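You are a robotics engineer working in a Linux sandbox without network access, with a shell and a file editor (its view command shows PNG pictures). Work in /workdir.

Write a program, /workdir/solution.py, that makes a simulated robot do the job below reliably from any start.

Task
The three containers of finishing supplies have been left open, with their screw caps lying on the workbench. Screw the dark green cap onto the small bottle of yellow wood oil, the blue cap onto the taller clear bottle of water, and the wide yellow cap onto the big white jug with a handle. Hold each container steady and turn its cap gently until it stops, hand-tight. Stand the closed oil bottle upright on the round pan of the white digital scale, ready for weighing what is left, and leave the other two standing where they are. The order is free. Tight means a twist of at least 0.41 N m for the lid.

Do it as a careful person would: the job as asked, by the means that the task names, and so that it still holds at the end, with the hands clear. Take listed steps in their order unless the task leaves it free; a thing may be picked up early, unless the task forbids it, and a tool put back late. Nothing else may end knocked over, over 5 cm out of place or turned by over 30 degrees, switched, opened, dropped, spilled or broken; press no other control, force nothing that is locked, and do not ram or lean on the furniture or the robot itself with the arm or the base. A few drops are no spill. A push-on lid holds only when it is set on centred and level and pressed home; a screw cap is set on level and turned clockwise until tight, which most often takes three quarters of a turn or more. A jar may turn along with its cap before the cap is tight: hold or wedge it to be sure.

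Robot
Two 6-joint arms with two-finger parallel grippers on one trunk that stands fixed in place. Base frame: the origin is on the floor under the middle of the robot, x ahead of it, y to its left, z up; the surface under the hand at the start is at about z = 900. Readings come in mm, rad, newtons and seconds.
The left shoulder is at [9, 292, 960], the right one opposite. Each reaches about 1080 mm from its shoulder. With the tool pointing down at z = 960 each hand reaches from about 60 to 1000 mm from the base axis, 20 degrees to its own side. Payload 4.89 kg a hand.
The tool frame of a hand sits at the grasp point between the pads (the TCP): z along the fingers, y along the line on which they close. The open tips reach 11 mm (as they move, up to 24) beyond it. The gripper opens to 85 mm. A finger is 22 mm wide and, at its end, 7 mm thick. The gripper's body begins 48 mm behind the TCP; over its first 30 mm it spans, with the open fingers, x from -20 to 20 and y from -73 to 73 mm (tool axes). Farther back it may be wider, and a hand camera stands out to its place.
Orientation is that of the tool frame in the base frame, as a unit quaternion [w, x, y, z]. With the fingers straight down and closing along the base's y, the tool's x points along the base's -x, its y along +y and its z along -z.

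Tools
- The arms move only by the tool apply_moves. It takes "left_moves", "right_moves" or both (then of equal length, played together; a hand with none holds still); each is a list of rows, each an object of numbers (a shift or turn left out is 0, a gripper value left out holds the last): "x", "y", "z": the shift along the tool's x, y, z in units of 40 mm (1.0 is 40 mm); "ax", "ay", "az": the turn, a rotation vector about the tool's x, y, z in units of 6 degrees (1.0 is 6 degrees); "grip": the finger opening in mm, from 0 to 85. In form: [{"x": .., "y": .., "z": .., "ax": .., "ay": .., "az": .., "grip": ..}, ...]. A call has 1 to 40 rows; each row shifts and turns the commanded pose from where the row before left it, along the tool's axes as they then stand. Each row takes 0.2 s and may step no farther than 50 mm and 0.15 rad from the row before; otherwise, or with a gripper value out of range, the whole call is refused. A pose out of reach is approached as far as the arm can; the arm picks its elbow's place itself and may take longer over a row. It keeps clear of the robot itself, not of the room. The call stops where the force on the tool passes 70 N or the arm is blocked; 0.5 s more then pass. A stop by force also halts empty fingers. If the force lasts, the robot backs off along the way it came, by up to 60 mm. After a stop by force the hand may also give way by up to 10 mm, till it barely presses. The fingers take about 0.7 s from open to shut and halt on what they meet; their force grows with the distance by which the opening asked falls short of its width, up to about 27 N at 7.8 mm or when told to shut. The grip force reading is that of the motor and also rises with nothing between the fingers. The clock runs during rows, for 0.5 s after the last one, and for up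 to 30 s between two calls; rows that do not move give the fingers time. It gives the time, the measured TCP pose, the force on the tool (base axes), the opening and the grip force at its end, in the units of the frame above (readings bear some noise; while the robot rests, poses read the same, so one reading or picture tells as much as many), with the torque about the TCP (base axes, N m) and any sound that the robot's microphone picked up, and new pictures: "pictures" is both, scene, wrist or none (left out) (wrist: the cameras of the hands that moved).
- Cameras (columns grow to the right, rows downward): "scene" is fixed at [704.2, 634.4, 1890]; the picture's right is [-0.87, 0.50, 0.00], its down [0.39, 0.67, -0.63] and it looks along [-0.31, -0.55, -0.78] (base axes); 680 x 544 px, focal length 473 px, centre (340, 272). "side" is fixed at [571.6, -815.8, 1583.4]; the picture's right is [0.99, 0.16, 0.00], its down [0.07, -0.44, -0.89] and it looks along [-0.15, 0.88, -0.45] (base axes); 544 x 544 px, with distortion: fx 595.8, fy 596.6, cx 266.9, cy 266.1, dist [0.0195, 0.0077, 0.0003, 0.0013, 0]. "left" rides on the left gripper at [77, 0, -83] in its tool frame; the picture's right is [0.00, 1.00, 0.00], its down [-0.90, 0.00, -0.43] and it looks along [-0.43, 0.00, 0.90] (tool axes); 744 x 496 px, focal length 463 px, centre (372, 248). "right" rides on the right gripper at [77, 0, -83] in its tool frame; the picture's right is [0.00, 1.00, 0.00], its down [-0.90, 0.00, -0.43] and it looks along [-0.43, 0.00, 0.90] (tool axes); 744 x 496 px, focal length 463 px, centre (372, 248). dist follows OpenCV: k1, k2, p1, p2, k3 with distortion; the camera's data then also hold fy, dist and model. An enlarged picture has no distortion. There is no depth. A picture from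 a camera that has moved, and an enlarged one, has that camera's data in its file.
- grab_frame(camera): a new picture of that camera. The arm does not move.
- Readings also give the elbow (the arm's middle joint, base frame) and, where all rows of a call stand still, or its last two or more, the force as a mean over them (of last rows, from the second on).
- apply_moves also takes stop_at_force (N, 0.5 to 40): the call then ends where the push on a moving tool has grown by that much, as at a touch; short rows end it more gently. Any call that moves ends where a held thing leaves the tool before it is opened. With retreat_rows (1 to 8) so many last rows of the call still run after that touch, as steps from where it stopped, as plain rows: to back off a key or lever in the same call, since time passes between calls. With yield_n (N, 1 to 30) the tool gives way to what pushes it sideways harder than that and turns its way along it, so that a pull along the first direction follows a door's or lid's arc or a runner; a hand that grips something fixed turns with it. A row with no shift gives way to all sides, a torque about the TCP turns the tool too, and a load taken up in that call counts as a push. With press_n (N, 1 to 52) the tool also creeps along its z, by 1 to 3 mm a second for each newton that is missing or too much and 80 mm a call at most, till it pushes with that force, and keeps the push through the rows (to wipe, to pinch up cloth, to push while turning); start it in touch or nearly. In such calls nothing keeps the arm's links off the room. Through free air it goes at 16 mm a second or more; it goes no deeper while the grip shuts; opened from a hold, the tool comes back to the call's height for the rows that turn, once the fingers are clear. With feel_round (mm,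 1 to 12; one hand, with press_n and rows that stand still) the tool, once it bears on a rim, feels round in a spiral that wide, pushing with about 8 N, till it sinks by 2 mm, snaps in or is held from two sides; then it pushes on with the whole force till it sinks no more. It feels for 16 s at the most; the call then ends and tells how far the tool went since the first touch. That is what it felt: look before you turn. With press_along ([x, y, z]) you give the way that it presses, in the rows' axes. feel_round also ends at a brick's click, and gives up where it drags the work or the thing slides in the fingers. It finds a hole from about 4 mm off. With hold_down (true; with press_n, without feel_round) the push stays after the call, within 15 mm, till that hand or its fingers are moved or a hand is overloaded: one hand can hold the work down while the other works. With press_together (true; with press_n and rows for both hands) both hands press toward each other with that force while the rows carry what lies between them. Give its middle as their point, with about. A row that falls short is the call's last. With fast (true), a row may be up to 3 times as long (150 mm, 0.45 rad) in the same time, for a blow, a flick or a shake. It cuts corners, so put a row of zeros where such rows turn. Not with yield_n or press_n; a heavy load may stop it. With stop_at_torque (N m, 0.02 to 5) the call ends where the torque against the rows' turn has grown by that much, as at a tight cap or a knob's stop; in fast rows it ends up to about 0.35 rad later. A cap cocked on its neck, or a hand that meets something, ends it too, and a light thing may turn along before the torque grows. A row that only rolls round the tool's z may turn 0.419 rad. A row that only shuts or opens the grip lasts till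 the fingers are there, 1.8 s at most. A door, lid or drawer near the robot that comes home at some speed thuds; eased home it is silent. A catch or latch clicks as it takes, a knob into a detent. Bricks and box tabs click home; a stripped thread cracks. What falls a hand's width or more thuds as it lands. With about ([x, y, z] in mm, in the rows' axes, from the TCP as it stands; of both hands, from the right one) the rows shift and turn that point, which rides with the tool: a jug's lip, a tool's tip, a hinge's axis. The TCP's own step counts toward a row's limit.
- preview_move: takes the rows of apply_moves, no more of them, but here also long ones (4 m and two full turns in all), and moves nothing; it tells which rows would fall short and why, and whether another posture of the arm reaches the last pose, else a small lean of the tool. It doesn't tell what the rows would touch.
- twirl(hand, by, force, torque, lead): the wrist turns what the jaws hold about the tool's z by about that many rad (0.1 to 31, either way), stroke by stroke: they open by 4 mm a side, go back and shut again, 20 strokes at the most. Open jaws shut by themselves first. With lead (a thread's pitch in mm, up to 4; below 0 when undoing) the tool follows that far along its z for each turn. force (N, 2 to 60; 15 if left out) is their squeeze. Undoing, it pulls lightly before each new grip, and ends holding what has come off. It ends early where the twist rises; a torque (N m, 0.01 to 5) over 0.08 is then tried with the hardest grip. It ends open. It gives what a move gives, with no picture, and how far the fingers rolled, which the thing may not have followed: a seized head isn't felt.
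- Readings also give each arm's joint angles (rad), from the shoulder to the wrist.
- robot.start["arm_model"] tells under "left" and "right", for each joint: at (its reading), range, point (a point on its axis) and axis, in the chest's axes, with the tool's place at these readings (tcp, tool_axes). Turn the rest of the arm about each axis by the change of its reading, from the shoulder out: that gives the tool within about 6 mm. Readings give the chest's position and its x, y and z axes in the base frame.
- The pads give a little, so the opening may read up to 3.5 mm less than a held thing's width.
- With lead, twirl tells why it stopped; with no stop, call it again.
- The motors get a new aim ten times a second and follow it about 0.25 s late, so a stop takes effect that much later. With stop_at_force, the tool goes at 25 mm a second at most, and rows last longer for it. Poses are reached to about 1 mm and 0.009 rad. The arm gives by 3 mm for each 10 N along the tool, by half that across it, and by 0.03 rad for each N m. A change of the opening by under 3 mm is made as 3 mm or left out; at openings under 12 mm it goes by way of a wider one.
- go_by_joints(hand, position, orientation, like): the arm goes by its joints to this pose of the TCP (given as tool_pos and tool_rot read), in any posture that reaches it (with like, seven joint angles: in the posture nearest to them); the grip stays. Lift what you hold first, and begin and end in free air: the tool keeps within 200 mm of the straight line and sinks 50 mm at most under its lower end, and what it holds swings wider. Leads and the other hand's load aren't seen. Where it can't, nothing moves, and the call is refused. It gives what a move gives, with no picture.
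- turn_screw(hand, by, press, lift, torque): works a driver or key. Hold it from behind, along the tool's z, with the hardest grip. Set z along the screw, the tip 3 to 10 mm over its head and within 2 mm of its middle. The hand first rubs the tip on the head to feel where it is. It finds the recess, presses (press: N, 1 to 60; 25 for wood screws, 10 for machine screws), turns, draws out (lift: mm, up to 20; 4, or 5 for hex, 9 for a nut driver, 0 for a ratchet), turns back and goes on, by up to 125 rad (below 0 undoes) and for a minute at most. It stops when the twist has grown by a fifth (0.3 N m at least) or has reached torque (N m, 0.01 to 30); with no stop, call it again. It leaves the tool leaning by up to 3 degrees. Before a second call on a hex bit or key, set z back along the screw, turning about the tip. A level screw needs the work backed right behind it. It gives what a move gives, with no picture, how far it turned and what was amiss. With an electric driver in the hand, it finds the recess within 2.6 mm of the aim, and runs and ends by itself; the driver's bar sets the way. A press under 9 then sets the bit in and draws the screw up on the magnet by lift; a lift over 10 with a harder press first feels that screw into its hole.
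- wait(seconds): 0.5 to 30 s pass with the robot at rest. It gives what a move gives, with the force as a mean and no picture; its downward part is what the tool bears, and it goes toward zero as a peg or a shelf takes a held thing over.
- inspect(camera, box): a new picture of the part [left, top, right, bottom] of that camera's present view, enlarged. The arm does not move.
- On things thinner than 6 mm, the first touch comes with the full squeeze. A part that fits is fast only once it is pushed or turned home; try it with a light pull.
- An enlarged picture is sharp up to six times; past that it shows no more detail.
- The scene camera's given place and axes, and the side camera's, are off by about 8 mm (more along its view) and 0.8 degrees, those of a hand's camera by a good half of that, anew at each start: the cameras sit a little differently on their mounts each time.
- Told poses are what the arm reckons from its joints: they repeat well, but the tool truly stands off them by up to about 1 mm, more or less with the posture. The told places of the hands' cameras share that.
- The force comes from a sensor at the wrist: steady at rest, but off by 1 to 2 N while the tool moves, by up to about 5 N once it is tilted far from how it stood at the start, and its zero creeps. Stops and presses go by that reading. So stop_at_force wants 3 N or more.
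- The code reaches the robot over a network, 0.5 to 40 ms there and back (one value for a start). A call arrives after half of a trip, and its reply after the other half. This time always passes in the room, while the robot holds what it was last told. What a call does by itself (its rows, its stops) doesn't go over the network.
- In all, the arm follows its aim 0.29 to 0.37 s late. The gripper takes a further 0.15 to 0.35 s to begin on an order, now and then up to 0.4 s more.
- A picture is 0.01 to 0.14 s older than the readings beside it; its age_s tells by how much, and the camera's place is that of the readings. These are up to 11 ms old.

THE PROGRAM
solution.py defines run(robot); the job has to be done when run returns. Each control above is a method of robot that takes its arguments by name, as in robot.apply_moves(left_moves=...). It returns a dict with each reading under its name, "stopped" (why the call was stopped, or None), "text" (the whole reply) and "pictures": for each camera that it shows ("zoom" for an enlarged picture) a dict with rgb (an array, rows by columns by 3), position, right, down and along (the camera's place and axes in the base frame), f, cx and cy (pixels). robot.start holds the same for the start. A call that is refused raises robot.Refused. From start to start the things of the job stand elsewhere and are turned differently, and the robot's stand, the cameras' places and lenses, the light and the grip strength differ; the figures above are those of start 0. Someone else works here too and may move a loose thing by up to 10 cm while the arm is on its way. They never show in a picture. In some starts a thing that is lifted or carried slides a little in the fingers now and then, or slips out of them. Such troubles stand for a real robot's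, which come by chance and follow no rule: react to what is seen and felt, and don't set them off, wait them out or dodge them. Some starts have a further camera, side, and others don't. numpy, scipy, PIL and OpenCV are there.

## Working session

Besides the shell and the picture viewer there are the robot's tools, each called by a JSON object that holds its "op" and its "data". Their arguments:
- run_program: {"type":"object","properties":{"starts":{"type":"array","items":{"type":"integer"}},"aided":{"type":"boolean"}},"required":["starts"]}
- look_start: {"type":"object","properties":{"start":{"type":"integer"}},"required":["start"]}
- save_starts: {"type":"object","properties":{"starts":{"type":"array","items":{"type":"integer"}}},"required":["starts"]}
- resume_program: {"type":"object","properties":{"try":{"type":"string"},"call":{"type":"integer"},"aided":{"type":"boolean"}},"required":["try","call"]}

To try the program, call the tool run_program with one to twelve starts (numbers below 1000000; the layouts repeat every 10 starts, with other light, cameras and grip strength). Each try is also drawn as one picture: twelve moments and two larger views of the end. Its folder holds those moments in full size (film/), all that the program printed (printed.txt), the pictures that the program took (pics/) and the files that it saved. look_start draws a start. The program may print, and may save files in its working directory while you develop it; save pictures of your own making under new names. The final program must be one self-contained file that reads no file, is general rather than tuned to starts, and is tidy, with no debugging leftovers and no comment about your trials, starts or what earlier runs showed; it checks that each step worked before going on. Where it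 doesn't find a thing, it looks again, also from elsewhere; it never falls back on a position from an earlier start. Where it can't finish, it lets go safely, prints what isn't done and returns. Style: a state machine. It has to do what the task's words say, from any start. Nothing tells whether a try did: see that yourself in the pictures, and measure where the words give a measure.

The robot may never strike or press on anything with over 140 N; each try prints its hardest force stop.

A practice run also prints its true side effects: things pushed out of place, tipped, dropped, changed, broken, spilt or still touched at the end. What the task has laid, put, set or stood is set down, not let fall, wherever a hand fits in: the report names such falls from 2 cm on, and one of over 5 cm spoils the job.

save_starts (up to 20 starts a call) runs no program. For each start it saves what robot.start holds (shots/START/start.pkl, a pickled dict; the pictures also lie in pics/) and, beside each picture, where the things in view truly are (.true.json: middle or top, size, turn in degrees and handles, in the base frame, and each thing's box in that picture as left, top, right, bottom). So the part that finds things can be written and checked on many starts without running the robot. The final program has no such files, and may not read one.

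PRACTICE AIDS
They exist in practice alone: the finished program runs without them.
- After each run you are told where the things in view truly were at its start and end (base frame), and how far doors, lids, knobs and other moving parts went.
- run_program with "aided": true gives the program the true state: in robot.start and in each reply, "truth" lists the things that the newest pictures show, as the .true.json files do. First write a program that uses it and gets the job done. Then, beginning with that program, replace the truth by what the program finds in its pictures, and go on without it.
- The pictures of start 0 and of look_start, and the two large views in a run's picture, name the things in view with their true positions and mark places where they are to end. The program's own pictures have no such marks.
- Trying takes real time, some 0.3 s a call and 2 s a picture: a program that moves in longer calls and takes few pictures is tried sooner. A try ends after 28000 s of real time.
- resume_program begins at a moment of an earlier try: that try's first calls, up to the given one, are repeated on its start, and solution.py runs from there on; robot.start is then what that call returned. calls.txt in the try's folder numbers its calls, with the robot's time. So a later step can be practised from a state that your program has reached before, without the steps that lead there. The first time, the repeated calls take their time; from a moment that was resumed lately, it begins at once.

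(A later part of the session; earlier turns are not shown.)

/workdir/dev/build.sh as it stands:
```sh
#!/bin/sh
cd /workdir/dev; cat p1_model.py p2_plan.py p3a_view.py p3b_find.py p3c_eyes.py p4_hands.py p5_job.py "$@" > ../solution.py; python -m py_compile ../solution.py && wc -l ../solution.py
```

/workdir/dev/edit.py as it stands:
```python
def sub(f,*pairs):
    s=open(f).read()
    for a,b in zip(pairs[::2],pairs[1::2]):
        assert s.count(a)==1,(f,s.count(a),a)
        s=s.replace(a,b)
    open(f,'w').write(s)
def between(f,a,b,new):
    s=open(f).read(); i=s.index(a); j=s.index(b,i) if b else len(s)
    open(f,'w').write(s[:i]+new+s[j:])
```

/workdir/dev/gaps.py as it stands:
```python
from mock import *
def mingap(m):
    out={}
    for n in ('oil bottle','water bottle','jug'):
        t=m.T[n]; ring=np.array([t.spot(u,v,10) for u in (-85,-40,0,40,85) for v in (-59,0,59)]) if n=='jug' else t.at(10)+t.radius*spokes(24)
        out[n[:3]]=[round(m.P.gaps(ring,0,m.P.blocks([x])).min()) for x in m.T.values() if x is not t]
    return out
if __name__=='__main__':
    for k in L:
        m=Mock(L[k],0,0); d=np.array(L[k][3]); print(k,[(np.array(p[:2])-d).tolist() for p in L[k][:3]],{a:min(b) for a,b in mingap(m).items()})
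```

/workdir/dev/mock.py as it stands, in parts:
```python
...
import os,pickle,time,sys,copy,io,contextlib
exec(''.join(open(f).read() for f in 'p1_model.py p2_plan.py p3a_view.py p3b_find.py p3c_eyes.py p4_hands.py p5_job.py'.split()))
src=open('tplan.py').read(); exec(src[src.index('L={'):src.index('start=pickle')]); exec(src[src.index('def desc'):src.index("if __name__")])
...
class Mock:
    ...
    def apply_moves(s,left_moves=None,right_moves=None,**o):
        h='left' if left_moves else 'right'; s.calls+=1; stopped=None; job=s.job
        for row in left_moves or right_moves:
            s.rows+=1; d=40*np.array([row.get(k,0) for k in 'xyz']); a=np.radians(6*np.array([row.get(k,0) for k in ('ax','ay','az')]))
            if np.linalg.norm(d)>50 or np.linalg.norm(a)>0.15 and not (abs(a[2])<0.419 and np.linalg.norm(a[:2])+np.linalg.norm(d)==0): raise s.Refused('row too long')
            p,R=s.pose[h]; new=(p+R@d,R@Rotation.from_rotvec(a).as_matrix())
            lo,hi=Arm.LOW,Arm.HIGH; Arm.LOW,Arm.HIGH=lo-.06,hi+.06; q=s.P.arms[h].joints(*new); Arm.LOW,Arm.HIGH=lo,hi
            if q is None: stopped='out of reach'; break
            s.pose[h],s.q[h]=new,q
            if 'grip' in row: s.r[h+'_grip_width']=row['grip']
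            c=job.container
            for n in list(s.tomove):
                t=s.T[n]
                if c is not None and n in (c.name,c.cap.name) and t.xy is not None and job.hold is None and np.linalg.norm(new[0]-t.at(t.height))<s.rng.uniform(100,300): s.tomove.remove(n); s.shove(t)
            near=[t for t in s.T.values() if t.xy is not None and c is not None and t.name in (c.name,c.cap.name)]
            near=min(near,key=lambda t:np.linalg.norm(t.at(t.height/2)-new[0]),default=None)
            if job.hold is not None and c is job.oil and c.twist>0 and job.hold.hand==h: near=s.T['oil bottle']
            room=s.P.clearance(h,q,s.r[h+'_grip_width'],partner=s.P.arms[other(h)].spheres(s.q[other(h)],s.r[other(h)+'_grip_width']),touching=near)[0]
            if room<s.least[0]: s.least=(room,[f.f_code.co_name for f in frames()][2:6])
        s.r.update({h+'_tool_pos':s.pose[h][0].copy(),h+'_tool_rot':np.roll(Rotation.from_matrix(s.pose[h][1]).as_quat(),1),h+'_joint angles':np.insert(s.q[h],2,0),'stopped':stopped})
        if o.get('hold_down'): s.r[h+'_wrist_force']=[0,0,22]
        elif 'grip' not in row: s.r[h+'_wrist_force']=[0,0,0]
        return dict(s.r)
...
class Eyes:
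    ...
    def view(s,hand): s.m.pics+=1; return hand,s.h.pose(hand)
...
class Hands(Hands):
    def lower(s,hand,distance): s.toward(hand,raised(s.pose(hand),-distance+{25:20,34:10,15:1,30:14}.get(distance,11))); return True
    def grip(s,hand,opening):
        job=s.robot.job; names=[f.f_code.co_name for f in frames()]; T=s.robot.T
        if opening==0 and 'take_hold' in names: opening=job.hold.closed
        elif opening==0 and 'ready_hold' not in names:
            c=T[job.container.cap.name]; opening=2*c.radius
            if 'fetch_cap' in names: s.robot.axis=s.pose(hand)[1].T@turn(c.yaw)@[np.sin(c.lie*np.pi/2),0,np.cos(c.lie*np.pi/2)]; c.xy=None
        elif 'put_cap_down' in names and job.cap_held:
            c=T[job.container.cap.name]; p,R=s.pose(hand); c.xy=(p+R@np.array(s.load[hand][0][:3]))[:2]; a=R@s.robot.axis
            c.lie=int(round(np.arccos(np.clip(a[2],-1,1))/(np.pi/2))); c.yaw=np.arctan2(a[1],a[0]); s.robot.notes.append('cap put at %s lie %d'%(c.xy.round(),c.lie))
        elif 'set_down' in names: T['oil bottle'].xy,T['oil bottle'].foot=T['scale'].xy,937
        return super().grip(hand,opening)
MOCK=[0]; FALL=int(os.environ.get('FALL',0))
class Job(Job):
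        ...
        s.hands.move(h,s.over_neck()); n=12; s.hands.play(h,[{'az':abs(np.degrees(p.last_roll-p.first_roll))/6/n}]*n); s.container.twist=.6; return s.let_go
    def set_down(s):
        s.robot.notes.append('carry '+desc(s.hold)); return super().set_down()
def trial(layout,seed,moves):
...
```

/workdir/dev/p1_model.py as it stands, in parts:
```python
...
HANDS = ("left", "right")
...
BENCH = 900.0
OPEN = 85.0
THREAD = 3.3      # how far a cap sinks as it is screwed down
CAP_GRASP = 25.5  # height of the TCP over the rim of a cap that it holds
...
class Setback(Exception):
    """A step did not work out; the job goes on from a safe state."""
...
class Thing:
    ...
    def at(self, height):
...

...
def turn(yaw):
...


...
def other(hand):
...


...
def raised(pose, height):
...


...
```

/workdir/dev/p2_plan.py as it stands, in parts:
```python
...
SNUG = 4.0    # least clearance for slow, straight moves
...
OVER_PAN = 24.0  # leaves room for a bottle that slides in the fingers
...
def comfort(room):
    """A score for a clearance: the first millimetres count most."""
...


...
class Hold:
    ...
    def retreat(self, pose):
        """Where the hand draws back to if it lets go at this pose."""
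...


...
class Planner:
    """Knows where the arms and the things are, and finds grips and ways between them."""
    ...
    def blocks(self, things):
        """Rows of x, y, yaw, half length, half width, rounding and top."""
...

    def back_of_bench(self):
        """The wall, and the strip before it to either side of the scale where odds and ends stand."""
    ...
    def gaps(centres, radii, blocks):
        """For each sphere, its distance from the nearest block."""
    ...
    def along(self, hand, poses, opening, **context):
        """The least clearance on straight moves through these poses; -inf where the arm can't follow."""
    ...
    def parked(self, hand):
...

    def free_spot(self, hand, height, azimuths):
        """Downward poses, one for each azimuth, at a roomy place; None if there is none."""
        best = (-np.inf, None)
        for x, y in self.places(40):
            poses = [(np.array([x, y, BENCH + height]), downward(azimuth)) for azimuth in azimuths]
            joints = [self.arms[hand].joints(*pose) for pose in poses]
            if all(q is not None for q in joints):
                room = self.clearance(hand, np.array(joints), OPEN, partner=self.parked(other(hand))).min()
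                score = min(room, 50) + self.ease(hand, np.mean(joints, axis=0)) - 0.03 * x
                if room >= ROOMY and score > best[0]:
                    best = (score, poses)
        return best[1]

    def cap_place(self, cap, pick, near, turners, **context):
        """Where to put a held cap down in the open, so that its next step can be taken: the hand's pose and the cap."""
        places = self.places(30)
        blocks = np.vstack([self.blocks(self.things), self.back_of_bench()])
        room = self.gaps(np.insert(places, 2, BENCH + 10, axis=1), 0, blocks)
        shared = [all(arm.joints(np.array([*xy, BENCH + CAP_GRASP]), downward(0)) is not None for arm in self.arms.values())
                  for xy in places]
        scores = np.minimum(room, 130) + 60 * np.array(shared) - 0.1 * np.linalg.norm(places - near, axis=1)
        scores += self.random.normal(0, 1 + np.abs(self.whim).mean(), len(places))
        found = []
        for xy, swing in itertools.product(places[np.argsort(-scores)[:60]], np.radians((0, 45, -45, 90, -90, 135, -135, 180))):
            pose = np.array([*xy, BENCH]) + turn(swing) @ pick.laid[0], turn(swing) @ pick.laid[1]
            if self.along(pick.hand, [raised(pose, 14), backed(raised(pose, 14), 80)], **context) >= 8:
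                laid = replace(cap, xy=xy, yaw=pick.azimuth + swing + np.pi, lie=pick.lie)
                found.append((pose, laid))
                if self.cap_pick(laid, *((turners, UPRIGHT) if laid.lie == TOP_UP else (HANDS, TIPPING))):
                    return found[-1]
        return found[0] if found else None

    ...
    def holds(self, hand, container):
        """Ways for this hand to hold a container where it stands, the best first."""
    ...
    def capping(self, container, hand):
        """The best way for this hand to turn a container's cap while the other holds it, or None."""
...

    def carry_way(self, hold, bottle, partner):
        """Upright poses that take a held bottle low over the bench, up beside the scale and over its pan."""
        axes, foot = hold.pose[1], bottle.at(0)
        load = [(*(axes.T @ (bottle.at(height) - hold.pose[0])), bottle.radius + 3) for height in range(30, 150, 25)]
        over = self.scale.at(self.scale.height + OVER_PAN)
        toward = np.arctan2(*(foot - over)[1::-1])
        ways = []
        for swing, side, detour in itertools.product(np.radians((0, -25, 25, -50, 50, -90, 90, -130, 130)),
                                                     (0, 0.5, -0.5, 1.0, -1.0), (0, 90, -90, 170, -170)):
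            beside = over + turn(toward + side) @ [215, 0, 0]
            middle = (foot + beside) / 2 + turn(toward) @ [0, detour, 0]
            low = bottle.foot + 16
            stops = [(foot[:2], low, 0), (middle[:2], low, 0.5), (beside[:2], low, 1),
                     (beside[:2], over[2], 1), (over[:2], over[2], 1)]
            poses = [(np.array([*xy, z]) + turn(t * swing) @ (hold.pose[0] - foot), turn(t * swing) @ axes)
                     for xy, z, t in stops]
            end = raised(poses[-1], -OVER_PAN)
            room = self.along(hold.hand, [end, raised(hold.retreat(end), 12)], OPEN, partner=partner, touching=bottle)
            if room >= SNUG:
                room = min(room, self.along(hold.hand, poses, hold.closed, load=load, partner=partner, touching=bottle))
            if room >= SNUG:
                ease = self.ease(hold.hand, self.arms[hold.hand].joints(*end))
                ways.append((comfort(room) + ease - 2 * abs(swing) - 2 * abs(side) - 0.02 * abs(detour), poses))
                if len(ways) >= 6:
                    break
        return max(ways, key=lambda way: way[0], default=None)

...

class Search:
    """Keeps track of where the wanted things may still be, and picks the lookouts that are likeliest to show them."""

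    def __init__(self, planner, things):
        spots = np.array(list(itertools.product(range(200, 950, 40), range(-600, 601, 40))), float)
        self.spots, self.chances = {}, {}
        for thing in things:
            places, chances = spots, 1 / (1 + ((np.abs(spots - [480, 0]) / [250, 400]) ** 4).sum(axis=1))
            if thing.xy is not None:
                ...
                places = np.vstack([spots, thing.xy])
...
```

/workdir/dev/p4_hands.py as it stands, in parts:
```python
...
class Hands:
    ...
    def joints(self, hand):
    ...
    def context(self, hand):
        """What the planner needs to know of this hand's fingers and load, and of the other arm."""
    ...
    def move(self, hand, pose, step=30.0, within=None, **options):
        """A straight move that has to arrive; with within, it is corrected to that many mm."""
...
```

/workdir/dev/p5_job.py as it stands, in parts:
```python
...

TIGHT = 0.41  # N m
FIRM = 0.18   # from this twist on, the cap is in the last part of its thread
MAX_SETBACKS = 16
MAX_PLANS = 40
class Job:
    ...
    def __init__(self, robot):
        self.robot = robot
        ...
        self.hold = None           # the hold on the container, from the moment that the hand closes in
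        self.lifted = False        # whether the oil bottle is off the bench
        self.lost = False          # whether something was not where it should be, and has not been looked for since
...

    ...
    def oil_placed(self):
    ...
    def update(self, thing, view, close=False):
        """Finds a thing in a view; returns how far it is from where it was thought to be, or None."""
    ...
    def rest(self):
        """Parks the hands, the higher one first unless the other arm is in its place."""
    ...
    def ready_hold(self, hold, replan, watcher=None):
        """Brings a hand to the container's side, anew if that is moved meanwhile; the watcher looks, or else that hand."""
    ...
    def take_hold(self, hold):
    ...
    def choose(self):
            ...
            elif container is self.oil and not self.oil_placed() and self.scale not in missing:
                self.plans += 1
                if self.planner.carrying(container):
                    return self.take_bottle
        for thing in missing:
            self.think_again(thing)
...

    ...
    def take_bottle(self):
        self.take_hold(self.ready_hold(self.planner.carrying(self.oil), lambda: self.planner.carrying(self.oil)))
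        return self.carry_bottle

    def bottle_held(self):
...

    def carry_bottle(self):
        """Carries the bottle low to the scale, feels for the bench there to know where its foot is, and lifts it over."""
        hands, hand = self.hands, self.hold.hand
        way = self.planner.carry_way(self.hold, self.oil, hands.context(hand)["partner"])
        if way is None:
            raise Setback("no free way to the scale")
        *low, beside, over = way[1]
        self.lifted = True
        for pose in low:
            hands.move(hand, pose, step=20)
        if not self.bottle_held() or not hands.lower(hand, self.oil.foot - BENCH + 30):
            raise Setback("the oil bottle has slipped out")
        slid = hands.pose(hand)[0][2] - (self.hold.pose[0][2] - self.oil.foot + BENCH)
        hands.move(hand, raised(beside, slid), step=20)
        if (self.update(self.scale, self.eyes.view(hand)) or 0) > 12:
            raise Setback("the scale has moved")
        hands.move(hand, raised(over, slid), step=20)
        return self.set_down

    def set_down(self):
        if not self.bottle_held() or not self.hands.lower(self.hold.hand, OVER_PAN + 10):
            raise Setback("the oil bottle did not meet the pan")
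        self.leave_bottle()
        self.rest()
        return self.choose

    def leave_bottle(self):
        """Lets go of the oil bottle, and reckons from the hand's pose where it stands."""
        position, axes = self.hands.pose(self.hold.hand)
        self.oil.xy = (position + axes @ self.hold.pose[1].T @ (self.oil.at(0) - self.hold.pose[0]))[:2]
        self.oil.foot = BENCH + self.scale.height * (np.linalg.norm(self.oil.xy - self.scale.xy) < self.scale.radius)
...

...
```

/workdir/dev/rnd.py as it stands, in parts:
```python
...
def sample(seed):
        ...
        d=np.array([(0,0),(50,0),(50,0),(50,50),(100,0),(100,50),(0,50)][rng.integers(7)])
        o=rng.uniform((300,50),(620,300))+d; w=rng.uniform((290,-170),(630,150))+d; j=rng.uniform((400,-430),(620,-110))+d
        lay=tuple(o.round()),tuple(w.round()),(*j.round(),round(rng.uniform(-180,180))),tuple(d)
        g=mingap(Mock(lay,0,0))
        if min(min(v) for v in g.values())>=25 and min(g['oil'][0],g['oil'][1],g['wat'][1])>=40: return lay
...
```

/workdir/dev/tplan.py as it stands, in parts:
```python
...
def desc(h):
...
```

```bash
cd /workdir/dev; python - <<'E'
from edit import *
between('p2_plan.py','    def carry_way','\n\nclass Search','''    def pan(self):
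        return self.scale.at(self.scale.height)

    def carry_way(self, hold, bottle, goal, partner):
        """A score and upright poses that take a held bottle low over the bench to a goal, or None.

        To the scale's pan there are two more: up beside the scale, and over the pan."""
        axes, foot, climbs = hold.pose[1], bottle.at(0), goal[2] > BENCH
        load = [(*(axes.T @ (bottle.at(height) - hold.pose[0])), bottle.radius + 3) for height in range(30, 150, 25)]
        toward, low, high = np.arctan2(*(foot - goal)[1::-1]), bottle.foot + 16, goal[2] + OVER_PAN

        def holding(xy, z, swing):
            return np.array([*xy[:2], z]) + turn(swing) @ (hold.pose[0] - foot), turn(swing) @ axes

        ways = []
        for swing in np.radians((0, -25, 25, -50, 50, -90, 90, -130, 130)):
            end = holding(goal, goal[2], swing)
            at_end = self.along(hold.hand, [end, raised(hold.retreat(end), 12)], OPEN, partner=partner, touching=bottle)
            for side, detour in itertools.product((0, 0.5, -0.5, 1.0, -1.0) if climbs else (0,), (0, 90, -90, 170, -170)):
                if at_end < SNUG or len(ways) >= 6:
                    break
                beside = goal + turn(toward + side) @ [215 * climbs, 0, 0]
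                middle = (foot + beside) / 2 + turn(toward) @ [0, detour, 0]
                poses = [holding(foot, low, 0), holding(middle, low, swing / 2), holding(beside, low, swing)]
                poses += [holding(beside, high, swing), holding(goal, high, swing)] if climbs else []
                room = min(at_end, self.along(hold.hand, poses, hold.closed, load=load, partner=partner, touching=bottle))
                if room >= SNUG:
                    ease = self.ease(hold.hand, self.arms[hold.hand].joints(*end))
                    ways.append((comfort(room) + ease - 2 * abs(swing) - 2 * abs(side) - 0.02 * abs(detour), poses))
        return max(ways, key=lambda way: way[0], default=None)

    def carrying(self, bottle, goal):
        """The best side grip, with the camera over the cap, for taking the bottle to a goal; or None."""
        plans = []
        for hand in HANDS:
            watching = [hold for hold in self.holds(hand, bottle) if hold.pose[1][2, 0] > 0 and hold.pose[1][2, 2] < -0.4]
            for hold in watching[:30]:
                way = len(plans) < 4 and self.carry_way(hold, bottle, goal, self.parked(other(hand)))
                if way:
                    plans.append((hold.score + way[0], hold))
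        return max(plans, key=lambda plan: plan[0], default=(0, None))[1]

    def better_place(self, bottle):
        """A place on the bench to carry a bottle to, where it can be capped and then taken to the scale; or None."""
        places, home = self.places(50), (bottle.xy, bottle.foot)
        room = self.room_at(places, [thing for thing in self.things if thing is not bottle])
        scores = np.minimum(room, 150) - 0.15 * np.linalg.norm(places - bottle.xy, axis=1) - 0.2 * np.abs(places[:, 1] - 100)
        for xy in places[np.argsort(-scores)[:25]]:
            bottle.xy, bottle.foot = xy, BENCH
            good = (bottle.twist or any(self.capping(bottle, hand) for hand in HANDS)) and self.carrying(bottle, self.pan())
            bottle.xy, bottle.foot = home
            if good and self.carrying(bottle, np.append(xy, BENCH)):
                return np.append(xy, BENCH)
        return None
''')
sub('p2_plan.py','''        blocks = np.vstack([self.blocks(self.things), self.back_of_bench()])
        room = self.gaps(np.insert(places, 2, BENCH + 10, axis=1), 0, blocks)
''','''        room = self.room_at(places, self.things)
''','''    def free_spot(''','''    def room_at(self, places, things):
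        """How far each of these points of the bench is from these things and from the back of the bench."""
        return self.gaps(np.insert(places, 2, BENCH + 10, axis=1), 0, np.vstack([self.blocks(things), self.back_of_bench()]))

    def free_spot(''')
sub('p5_job.py','''        self.lifted = False        # whether''','''        self.goal = None           # where the oil bottle is to be stood
        self.lifted = False        # whether''',
'''                self.plans += 1
                if self.planner.carrying(container):
                    return self.take_bottle
''','''                self.plans, self.goal = self.plans + 1, self.planner.pan()
                if self.planner.carrying(container, self.goal):
                    return self.take_bottle
        if self.oil not in missing and not self.oil_placed():
            self.container, self.goal = self.oil, self.planner.better_place(self.oil)
            if self.goal is not None:
                return self.take_bottle
''','''        self.take_hold(self.ready_hold(self.planner.carrying(self.oil), lambda: self.planner.carrying(self.oil)))
''','''        plan = functools.partial(self.planner.carrying, self.oil, self.goal)
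        self.take_hold(self.ready_hold(plan(), plan))
''')
between('p5_job.py','    def carry_bottle','    def leave_bottle','''    def carry_bottle(self):
        """Carries the bottle low over the bench, to its goal or to the scale's side."""
        way = self.planner.carry_way(self.hold, self.oil, self.goal, self.hands.context(self.hold.hand)["partner"])
        if way is None:
            raise Setback("no free way for the oil bottle")
        self.lifted, self.climb = True, way[1][3:]
        for pose in way[1][:3]:
            self.hands.move(self.hold.hand, pose, step=20)
        if not self.bottle_held() or not self.hands.lower(self.hold.hand, self.oil.foot - BENCH + 30):
            raise Setback("the oil bottle has slipped out")
        return self.lift_onto_scale if self.climb else self.stand_bottle

    def lift_onto_scale(self):
        """Knowing from the touch of the bench where the bottle's foot is, lifts it over the pan and lowers it onto that."""
        hands, hand, (beside, over) = self.hands, self.hold.hand, self.climb
        slid = hands.pose(hand)[0][2] - (self.hold.pose[0][2] - self.oil.foot + BENCH)
        hands.move(hand, raised(beside, slid), step=20)
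        if (self.update(self.scale, self.eyes.view(hand)) or 0) > 12:
            raise Setback("the scale has moved")
        hands.move(hand, raised(over, slid), step=20)
        if not self.bottle_held() or not hands.lower(hand, OVER_PAN + 10):
            raise Setback("the oil bottle did not meet the pan")
        return self.stand_bottle

    def stand_bottle(self):
        self.leave_bottle()
        self.rest()
        return self.choose

''')
sub('p5_job.py','''        self.lifted = False        # whether''','''        self.climb = []            # the poses that lift it onto the scale
        self.lifted = False        # whether''')
sub('mock.py',"""        elif 'set_down' in names: T['oil bottle'].xy,T['oil bottle'].foot=T['scale'].xy,937
""","""        elif 'leave_bottle' in names: T['oil bottle'].xy,T['oil bottle'].foot=job.oil.xy.copy(),job.oil.foot
""","""    def set_down(s):
        s.robot.notes.append('carry '+desc(s.hold)); return super().set_down()""","""    def stand_bottle(s):
        s.robot.notes.append('carry '+desc(s.hold)+f' to {s.goal.round()}'); return super().stand_bottle()""",
"c is job.oil and c.twist>0 and job.hold.hand==h","c is job.oil and job.lifted and job.hold.hand==h")
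E
export OMP_NUM_THREADS=1 OPENBLAS_NUM_THREADS=1; time python rnd.py "[1004,1027,1080,1081,1119,1157]" v | cut -c1-330
```

```text
(1004, 1004, 0) ok cpu 48 calls 320 rows 1517 pics 68 least 12   [[599, 239], [679, 77], [616, -269, -40], [50, 0]]
      oil:l60 right az40 dip38 h72 dn grip s26 | wat:l60 right az10 dip28 h85 dn grip s23 | jug:r120 left az-60 dip45 h243 dn press s24 | carry left az30 dip38 h72 up grip s24 to [500. 131. 900.] | carry left az-160 dip38 h72 up grip s31 to [831. 292. 937.]
(1027, 1027, 0) ok cpu 45 calls 293 rows 1333 pics 65 least 9   [[558, 233], [610, 118], [437, -360, -165], [0, 0]]
      oil:l60 right az10 dip38 h72 dn grip s25 | wat:l60 right az120 dip28 h85 dn grip s24 | jug:r120 left az-30 dip38 h185 dn grip s26 | carry left az20 dip38 h72 up grip s23 to [400.  90. 900.] | carry left az-120 dip38 h72 up grip s29 to [781. 292. 937.]
(1080, 1080, 0) ok cpu 62 calls 325 rows 1494 pics 69 least 7   [[674, 190], [551, 149], [578, -118, -59], [100, 0]]
      wat:l60 right az30 dip28 h85 dn grip s23 | jug:r120 left az-70 dip45 h243 dn press s25 | carry left az-100 dip38 h72 up grip s28 to [599. 300. 900.] | oil:l60 right az20 dip28 h72 dn grip s17 | carry left az-160 dip38 h72 up grip s27 to [880. 292. 937.]
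(1081, 1081, 0) ok cpu 22 calls 326 rows 1537 pics 70 least 2   [[698, 134], [470, 125], [546, -214, -123], [100, 0]]
      wat:r60 left az-120 dip20 h105 dn grip s26 | jug:r120 left az-110 dip45 h243 dn press s25 | carry left az-90 dip38 h72 up grip s28 to [650.  86. 900.] | oil:r60 left az-120 dip20 h58 up grip s30 | carry left az-140 dip38 h72 up grip s30 to [881. 291. 937.]
(1119, 1119, 0) ok cpu 28 calls 294 rows 1366 pics 64 least 3   [[542, 327], [323, 176], [471, -82, 163], [0, 50]]
      wat:r60 left az-130 dip28 h85 dn grip s26 | jug:r120 left az-50 dip38 h185 dn grip s27 | carry left az160 dip38 h72 up grip s32 to [500. 150. 900.] | oil:r60 left az-140 dip20 h58 up grip s31 | carry left az180 dip38 h72 up grip s31 to [781. 342. 937.]
(1157, 1157, 0) ok cpu 24 calls 316 rows 1478 pics 68 least 10   [[620, 215], [457, 50], [499, -172, 89], [50, 0]]
      wat:l60 right az150 dip28 h105 dn grip s27 | jug:r120 left az-140 dip20 h183 up grip s31 | carry left az90 dip38 h58 up grip s14 to [650.  50. 900.] | oil:l60 right az130 dip38 h72 dn grip s28 | carry left az-130 dip38 h72 up grip s30 to [831. 291. 937.]
6 of 6
real	2m4.103s
user	3m45.729s
sys	0m4.024s
```

```bash
cd /workdir/dev; python - <<'E'
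from edit import *
between('p2_plan.py','    def better_place','\n\nclass Search','''    def workable(self, bottle):
        """Whether a bottle can be capped where it stands, and then taken to the scale."""
        capped = bottle.twist >= TIGHT or any(self.capping(bottle, hand) for hand in HANDS)
        return capped and self.carrying(bottle, self.pan()) is not None

    def better_place(self, bottle):
        """A workable place on the bench that a bottle can be carried to, or None."""
        places, home = self.places(50), (bottle.xy, bottle.foot)
        room = self.room_at(places, [thing for thing in self.things if thing is not bottle])
        scores = np.minimum(room, 150) - 0.15 * np.linalg.norm(places - bottle.xy, axis=1) - 0.2 * np.abs(places[:, 1] - 100)
        for xy in places[np.argsort(-scores)[:25]]:
            bottle.xy, bottle.foot = xy, BENCH
            workable = self.workable(bottle)
            bottle.xy, bottle.foot = home
            if workable and self.carrying(bottle, np.append(xy, BENCH)):
                return np.append(xy, BENCH)
        return None
''')
sub('p5_job.py','TIGHT = 0.41  # N m\nFIRM = 0.18   # from this twist on, the cap is in the last part of its thread\n','',
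'''        if self.oil not in missing and not self.oil_placed():
            self.container, self.goal = self.oil, self.planner.better_place(self.oil)
''','''        if self.oil not in missing and not self.oil_placed() and not self.planner.workable(self.oil):
            self.plans, self.container, self.goal = self.plans + 1, self.oil, self.planner.better_place(self.oil)
''')
sub('p1_model.py','''THREAD = 3.3 ''','''TIGHT = 0.41      # N m
FIRM = 0.18       # from this twist on, a cap is in the last part of its thread
THREAD = 3.3 ''')
E
cat > reloc.py <<'E'

# ---- development only: make the oil bottle unworkable where it first stands
_capping = Planner.capping
_HOME = []
def _capping_no(self, container, hand):
    if container.name == 'oil bottle':
        _HOME[:] = _HOME or [container.xy.copy()]
        if np.linalg.norm(container.xy - _HOME[0]) < 70:
            return None
    return _capping(self, container, hand)
Planner.capping = _capping_no
_run0 = run
def run(robot):
    _HOME.clear(); _run0(robot)
E
export OMP_NUM_THREADS=1 OPENBLAS_NUM_THREADS=1; python rnd.py "[1004,1157]" | cut -c1-330; ./build.sh dbg.py reloc.py
```

```text
2 of 2
1749 ../solution.py
```

{"op": "run_program", "data": {"starts": [83,85,89,90,91,92], "aided": true}}

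```text
start 83: the program ran to its end; ended at 646 s after 436 calls; force stops 0; side effects: none; picture: runs/026_start83/film.png
truly, at the start (base frame, mm): bottle of wood oil middle [612.0, 231.0, 974.0], turned 119.0 degrees; bottle of clean water middle [399.0, 132.0, 994.0], turned -70.0 degrees; deionised water jug middle [521.0, -404.0, 1034.0], turned -168.0 degrees; scale pan top [882.0, 291.0, 937.0], turned -90.0 degrees; lid middle [400.0, -200.0, 911.0], turned -90.0 degrees; lid middle [430.0, 270.0, 908.0], turned -90.0 degrees; lid middle [400.0, 50.0, 908.0], turned -90.0 degrees
truly, at the end (base frame, mm): bottle of wood oil middle [881.0, 293.0, 1012.0], turned -151.0 degrees; bottle of clean water middle [399.0, 131.0, 994.0], turned -69.0 degrees; deionised water jug middle [520.0, -405.0, 1034.0], turned -169.0 degrees; scale pan top [882.0, 291.0, 937.0], turned -90.0 degrees; lid middle [520.0, -405.0, 1160.0], turned 29.0 degrees; lid middle [399.0, 131.0, 1083.0], turned 142.0 degrees
truly, parts that move: blue scale tare button slides from 0 (shut) to 2 (open) mm: -0 at the start, -0 to -0 on the way, -0 at the end; pink scale power button slides from 0 (shut) to 2 (open) mm: -0 at the start, -0 to -0 on the way, -0 at the end
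The blue cap is on the water bottle, at 0.67 N m.
The yellow cap is on the jug, at 1.10 N m.
The dark green cap is on the oil bottle, at 0.76 N m.
Done: all three caps are tight and the oil bottle stands on the scale.
cpu 30 s, real 760 s, 57 pictures, 379 moves, clock 646

start 85: the program ran to its end; ended at 642 s after 436 calls; force stops 0; side effects: none; picture: runs/026_start85/film.png
truly, at the start (base frame, mm): bottle of wood oil middle [614.0, 328.0, 974.0], turned -3.0 degrees; bottle of clean water middle [565.0, 103.0, 994.0], turned 38.0 degrees; deionised water jug middle [527.0, -344.0, 1034.0], turned -22.0 degrees; scale pan top [881.0, 342.0, 937.0], turned -90.0 degrees; lid middle [400.0, 100.0, 908.0], turned -90.0 degrees; lid middle [430.0, 320.0, 908.0], turned -90.0 degrees
truly, at the end (base frame, mm): bottle of wood oil middle [883.0, 340.0, 1012.0], turned 137.0 degrees; bottle of clean water middle [565.0, 101.0, 994.0], turned 36.0 degrees; deionised water jug middle [527.0, -344.0, 1034.0], turned -22.0 degrees; scale pan top [881.0, 342.0, 937.0], turned -90.0 degrees; lid middle [527.0, -344.0, 1160.0], turned 37.0 degrees; lid middle [565.0, 101.0, 1083.0], turned 34.0 degrees
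truly, parts that move: blue scale tare button slides from 0 (shut) to 2 (open) mm: -0 at the start, -0 to -0 on the way, -0 at the end; pink scale power button slides from 0 (shut) to 2 (open) mm: -0 at the start, -0 to -0 on the way, -0 at the end
The blue cap is on the water bottle, at 0.62 N m.
The yellow cap is on the jug, at 0.95 N m.
The dark green cap is on the oil bottle, at 0.59 N m.
Done: all three caps are tight and the oil bottle stands on the scale.
cpu 30 s, real 773 s, 54 pictures, 382 moves, clock 642

start 89: the program ran to its end; ended at 692 s after 442 calls; force stops 0; side effects: none; picture: runs/026_start89/film.png
truly, at the start (base frame, mm): bottle of wood oil middle [633.0, 139.0, 974.0], turned -169.0 degrees; bottle of clean water middle [462.0, -38.0, 994.0], turned -40.0 degrees; deionised water jug middle [539.0, -267.0, 1034.0], turned -102.0 degrees; scale pan top [881.0, 292.0, 937.0], turned -90.0 degrees; lid middle [400.0, -200.0, 911.0], turned -90.0 degrees; lid middle [400.0, 50.0, 908.0], turned -90.0 degrees; lid middle [430.0, 270.0, 908.0], turned -90.0 degrees
truly, at the end (base frame, mm): bottle of wood oil middle [883.0, 289.0, 1012.0], turned 6.0 degrees; bottle of clean water middle [463.0, -40.0, 994.0], turned -44.0 degrees; deionised water jug middle [539.0, -267.0, 1034.0], turned -102.0 degrees; scale pan top [881.0, 292.0, 937.0], turned -90.0 degrees; lid middle [539.0, -267.0, 1160.0], turned 92.0 degrees; lid middle [463.0, -40.0, 1083.0], turned -20.0 degrees
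truly, parts that move: blue scale tare button slides from 0 (shut) to 2 (open) mm: -0 at the start, -0 to -0 on the way, -0 at the end; pink scale power button slides from 0 (shut) to 2 (open) mm: -0 at the start, -0 to -0 on the way, -0 at the end
The blue cap is on the water bottle, at 0.64 N m.
The yellow cap is on the jug, at 0.96 N m.
The dark green cap is on the oil bottle, at 0.60 N m.
Done: all three caps are tight and the oil bottle stands on the scale.
cpu 27 s, real 827 s, 52 pictures, 390 moves, clock 692

start 90: the program ran to its end; ended at 620 s after 415 calls; force stops 0; side effects: none; picture: runs/026_start90/film.png
truly, at the start (base frame, mm): bottle of wood oil middle [439.0, 78.0, 974.0], turned 128.0 degrees; bottle of clean water middle [426.0, -52.0, 994.0], turned -126.0 degrees; deionised water jug middle [477.0, -200.0, 1034.0], turned 176.0 degrees; scale pan top [781.0, 292.0, 937.0], turned -90.0 degrees; lid middle [330.0, 270.0, 908.0], turned -90.0 degrees; lid middle [300.0, 50.0, 908.0], turned -90.0 degrees
truly, at the end (base frame, mm): bottle of wood oil middle [779.0, 292.0, 1012.0], turned 43.0 degrees; bottle of clean water middle [425.0, -51.0, 994.0], turned -127.0 degrees; deionised water jug middle [477.0, -200.0, 1034.0], turned 175.0 degrees; scale pan top [781.0, 292.0, 937.0], turned -90.0 degrees; lid middle [477.0, -200.0, 1160.0], turned 55.0 degrees; lid middle [425.0, -51.0, 1083.0], turned 2.0 degrees
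truly, parts that move: blue scale tare button slides from 0 (shut) to 2 (open) mm: -0 at the start, -0 to -0 on the way, -0 at the end; pink scale power button slides from 0 (shut) to 2 (open) mm: -0 at the start, -0 to -0 on the way, -0 at the end
The blue cap is on the water bottle, at 0.75 N m.
The yellow cap is on the jug, at 0.96 N m.
The dark green cap is on the oil bottle, at 0.78 N m.
Done: all three caps are tight and the oil bottle stands on the scale.
cpu 27 s, real 744 s, 51 pictures, 364 moves, clock 620

start 91: the program ran to its end; ended at 726 s after 471 calls; force stops 0; side effects: none; picture: runs/026_start91/film.png
truly, at the start (base frame, mm): bottle of wood oil middle [353.0, 191.0, 974.0], turned 97.0 degrees; bottle of clean water middle [475.0, 116.0, 994.0], turned 102.0 degrees; deionised water jug middle [508.0, -83.0, 1034.0], turned -149.0 degrees; scale pan top [832.0, 341.0, 937.0], turned -90.0 degrees; lid middle [350.0, -150.0, 911.0], turned -90.0 degrees; lid middle [380.0, 320.0, 908.0], turned -90.0 degrees; lid middle [350.0, 100.0, 908.0], turned -90.0 degrees
truly, at the end (base frame, mm): bottle of wood oil middle [831.0, 342.0, 1012.0], turned -77.0 degrees; bottle of clean water middle [477.0, 115.0, 994.0], turned 104.0 degrees; deionised water jug middle [508.0, -83.0, 1034.0], turned -151.0 degrees; scale pan top [832.0, 341.0, 937.0], turned -90.0 degrees; lid middle [508.0, -83.0, 1160.0], turned 36.0 degrees; lid middle [477.0, 115.0, 1083.0], turned 41.0 degrees
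truly, parts that move: blue scale tare button slides from 0 (shut) to 2 (open) mm: -0 at the start, -0 to -0 on the way, -0 at the end; pink scale power button slides from 0 (shut) to 2 (open) mm: -0 at the start, -0 to -0 on the way, -0 at the end
The blue cap is on the water bottle, at 0.59 N m.
The yellow cap is on the jug, at 0.93 N m.
The dark green cap is on the oil bottle, at 0.69 N m.
Done: all three caps are tight and the oil bottle stands on the scale.
cpu 65 s, real 883 s, 60 pictures, 411 moves, clock 726

start 92: the program ran to its end; ended at 672 s after 435 calls; force stops 0; side effects: none; picture: runs/026_start92/film.png
truly, at the start (base frame, mm): bottle of wood oil middle [540.0, 230.0, 974.0], turned -98.0 degrees; bottle of clean water middle [668.0, 22.0, 994.0], turned 43.0 degrees; deionised water jug middle [663.0, -377.0, 1034.0], turned 51.0 degrees; scale pan top [831.0, 292.0, 937.0], turned -90.0 degrees; lid middle [350.0, -200.0, 911.0], turned -90.0 degrees; lid middle [380.0, 270.0, 908.0], turned -90.0 degrees; lid middle [350.0, 50.0, 908.0], turned -90.0 degrees
truly, at the end (base frame, mm): bottle of wood oil middle [831.0, 292.0, 1012.0], turned 41.0 degrees; bottle of clean water middle [668.0, 21.0, 994.0], turned 44.0 degrees; deionised water jug middle [663.0, -377.0, 1034.0], turned 50.0 degrees; scale pan top [831.0, 292.0, 937.0], turned -90.0 degrees; lid middle [663.0, -377.0, 1160.0], turned 38.0 degrees
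truly, parts that move: pink scale power button slides from 0 (shut) to 2 (open) mm: -0 at the start, -0 to -0 on the way, -0 at the end; blue scale tare button slides from 0 (shut) to 2 (open) mm: -0 at the start, -0 to -0 on the way, -0 at the end
The blue cap is on the water bottle, at 0.66 N m.
The yellow cap is on the jug, at 1.03 N m.
The dark green cap is on the oil bottle, at 0.73 N m.
Done: all three caps are tight and the oil bottle stands on the scale.
cpu 31 s, real 776 s, 59 pictures, 376 moves, clock 672
```

```bash
cd /workdir/dev; python - <<'E'
from edit import *
sub('rnd.py',"        o=rng.uniform","        if seed>=3000: d=np.array([50*rng.integers(-1,4),50*rng.integers(-2,3)])\n        o=rng.uniform",
"        g=mingap","        if seed>=2000 and max(o[0],w[0],j[0])>685: continue\n        g=mingap")
E
export OMP_NUM_THREADS=1 OPENBLAS_NUM_THREADS=1; nohup sh -c 'python rnd.py "range(3000,3070)" > tmp/rnd3.txt 2>&1; python rnd.py "range(2000,2140)" > tmp/rnd2.txt 2>&1' > /dev/null 2>&1 &
sleep 578; cut -c1-300 tmp/rnd3.txt
```

```text
(3002, 3002, 0) ok cpu 28 calls 485 rows 2226 pics 111 least 11  {'put_cap_down: no free way for the left arm': 1} [[448, 54], [295, 17], [508, -295, -26], [-50, -100]]
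(3006, 3006, 0) ok cpu 26 calls 414 rows 1923 pics 97 least 6  {'put_cap_down: no free way for the left arm': 1, 'recover: no free way for the left arm': 2} [[462, 36], [274, -135], [475, -284, -165], [-50, -100]]
(3007, 3007, 0) FAIL cpu 35 calls 1097 rows 4694 pics 282 least 11  {'choose: no way to go on; the scale is not found': 16} [[353, 73], [372, -68], [545, -491, 122], [-50, -100]]
(3008, 3008, 0) ok cpu 16 calls 417 rows 1858 pics 104 least 11  {'choose: no way to go on; the scale is not found; the oil bottle is not found': 1} [[625, -46], [574, -236], [576, -466, 155], [150, -100]]
(3009, 3009, 0) FAIL cpu 34 calls 1063 rows 4429 pics 272 least 8  {'choose: no way to go on; the scale is not found': 16} [[330, 157], [358, -213], [354, -450, 56], [-50, -50]]
(3012, 3012, 0) FAIL cpu 39 calls 1049 rows 4722 pics 271 least 11  {'choose: no way to go on; the scale is not found': 16} [[252, 45], [492, -62], [428, -425, 104], [-50, -100]]
(3026, 3026, 0) FAIL cpu 32 calls 1046 rows 4610 pics 280 least 11  {'choose: no way to go on; the scale is not found': 16} [[638, 83], [570, -223], [625, -529, 47], [100, -100]]
(3029, 3029, 0) ok cpu 15 calls 397 rows 1843 pics 97 least 11  {'choose: no way to go on; the scale is not found; the oil bottle is not found': 1} [[626, 47], [589, -56], [634, -407, 18], [150, -100]]
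(3032, 3032, 0) ok cpu 17 calls 404 rows 1836 pics 99 least 11  {'choose: no way to go on; the scale is not found; the oil bottle is not found': 1} [[592, 135], [678, -118], [621, -323, 32], [150, -100]]
(3034, 3034, 0) ok cpu 21 calls 400 rows 1801 pics 90 least 11  {"steady_container: the right hand can't get a view of the oil bottle": 2} [[362, 252], [374, 63], [377, -363, 15], [-50, 0]]
```

```bash
sleep 578; cut -c1-300 /workdir/dev/tmp/rnd3.txt
```

```text
(3002, 3002, 0) ok cpu 28 calls 485 rows 2226 pics 111 least 11  {'put_cap_down: no free way for the left arm': 1} [[448, 54], [295, 17], [508, -295, -26], [-50, -100]]
(3006, 3006, 0) ok cpu 26 calls 414 rows 1923 pics 97 least 6  {'put_cap_down: no free way for the left arm': 1, 'recover: no free way for the left arm': 2} [[462, 36], [274, -135], [475, -284, -165], [-50, -100]]
(3007, 3007, 0) FAIL cpu 35 calls 1097 rows 4694 pics 282 least 11  {'choose: no way to go on; the scale is not found': 16} [[353, 73], [372, -68], [545, -491, 122], [-50, -100]]
(3008, 3008, 0) ok cpu 16 calls 417 rows 1858 pics 104 least 11  {'choose: no way to go on; the scale is not found; the oil bottle is not found': 1} [[625, -46], [574, -236], [576, -466, 155], [150, -100]]
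(3009, 3009, 0) FAIL cpu 34 calls 1063 rows 4429 pics 272 least 8  {'choose: no way to go on; the scale is not found': 16} [[330, 157], [358, -213], [354, -450, 56], [-50, -50]]
(3012, 3012, 0) FAIL cpu 39 calls 1049 rows 4722 pics 271 least 11  {'choose: no way to go on; the scale is not found': 16} [[252, 45], [492, -62], [428, -425, 104], [-50, -100]]
(3026, 3026, 0) FAIL cpu 32 calls 1046 rows 4610 pics 280 least 11  {'choose: no way to go on; the scale is not found': 16} [[638, 83], [570, -223], [625, -529, 47], [100, -100]]
(3029, 3029, 0) ok cpu 15 calls 397 rows 1843 pics 97 least 11  {'choose: no way to go on; the scale is not found; the oil bottle is not found': 1} [[626, 47], [589, -56], [634, -407, 18], [150, -100]]
(3032, 3032, 0) ok cpu 17 calls 404 rows 1836 pics 99 least 11  {'choose: no way to go on; the scale is not found; the oil bottle is not found': 1} [[592, 135], [678, -118], [621, -323, 32], [150, -100]]
(3034, 3034, 0) ok cpu 21 calls 400 rows 1801 pics 90 least 11  {"steady_container: the right hand can't get a view of the oil bottle": 2} [[362, 252], [374, 63], [377, -363, 15], [-50, 0]]
(3060, 3060, 0) ok cpu 22 calls 367 rows 1716 pics 87 least 12  {'carry_bottle: no free way for the oil bottle': 1} [[616, 197], [611, -152], [625, -322, -133], [50, -50]]
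66 of 70
```

```bash
sleep 570; cut -c1-300 /workdir/dev/tmp/rnd2.txt
```

```text
(2028, 2028, 0) ok cpu 20 calls 368 rows 1718 pics 86 least 9  {"let_go: the left hand can't get a view of the jug": 1} [[540, 284], [675, 150], [538, -115, -8], [50, 50]]
(2068, 2068, 0) ok cpu 19 calls 371 rows 1754 pics 89 least -2 ['toward', 'lower', 'carry_bottle', 'run']  [[488, 186], [667, 37], [606, -306, -104], [100, 50]]
(2106, 2106, 0) ok cpu 17 calls 367 rows 1701 pics 88 least -1 ['toward', 'lower', 'carry_bottle', 'run']  [[462, 190], [572, -164], [466, -312, 119], [50, 0]]
```

```bash
sleep 578
```

```text
(no output)
```

```bash
sleep 400; cut -c1-300 /workdir/dev/tmp/rnd2.txt
```

```text
(2028, 2028, 0) ok cpu 20 calls 368 rows 1718 pics 86 least 9  {"let_go: the left hand can't get a view of the jug": 1} [[540, 284], [675, 150], [538, -115, -8], [50, 50]]
(2068, 2068, 0) ok cpu 19 calls 371 rows 1754 pics 89 least -2 ['toward', 'lower', 'carry_bottle', 'run']  [[488, 186], [667, 37], [606, -306, -104], [100, 50]]
(2106, 2106, 0) ok cpu 17 calls 367 rows 1701 pics 88 least -1 ['toward', 'lower', 'carry_bottle', 'run']  [[462, 190], [572, -164], [466, -312, 119], [50, 0]]
(2121, 2121, 0) ok cpu 17 calls 373 rows 1727 pics 89 least -2 ['toward', 'lower', 'carry_bottle', 'run']  [[416, 139], [345, -112], [539, -229, 120], [50, 0]]
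(2133, 2133, 0) ok cpu 20 calls 375 rows 1813 pics 87 least 11  {"let_go: the left hand can't get a view of the jug": 1} [[405, 149], [601, 120], [544, -113, -50], [50, 50]]
140 of 140
```

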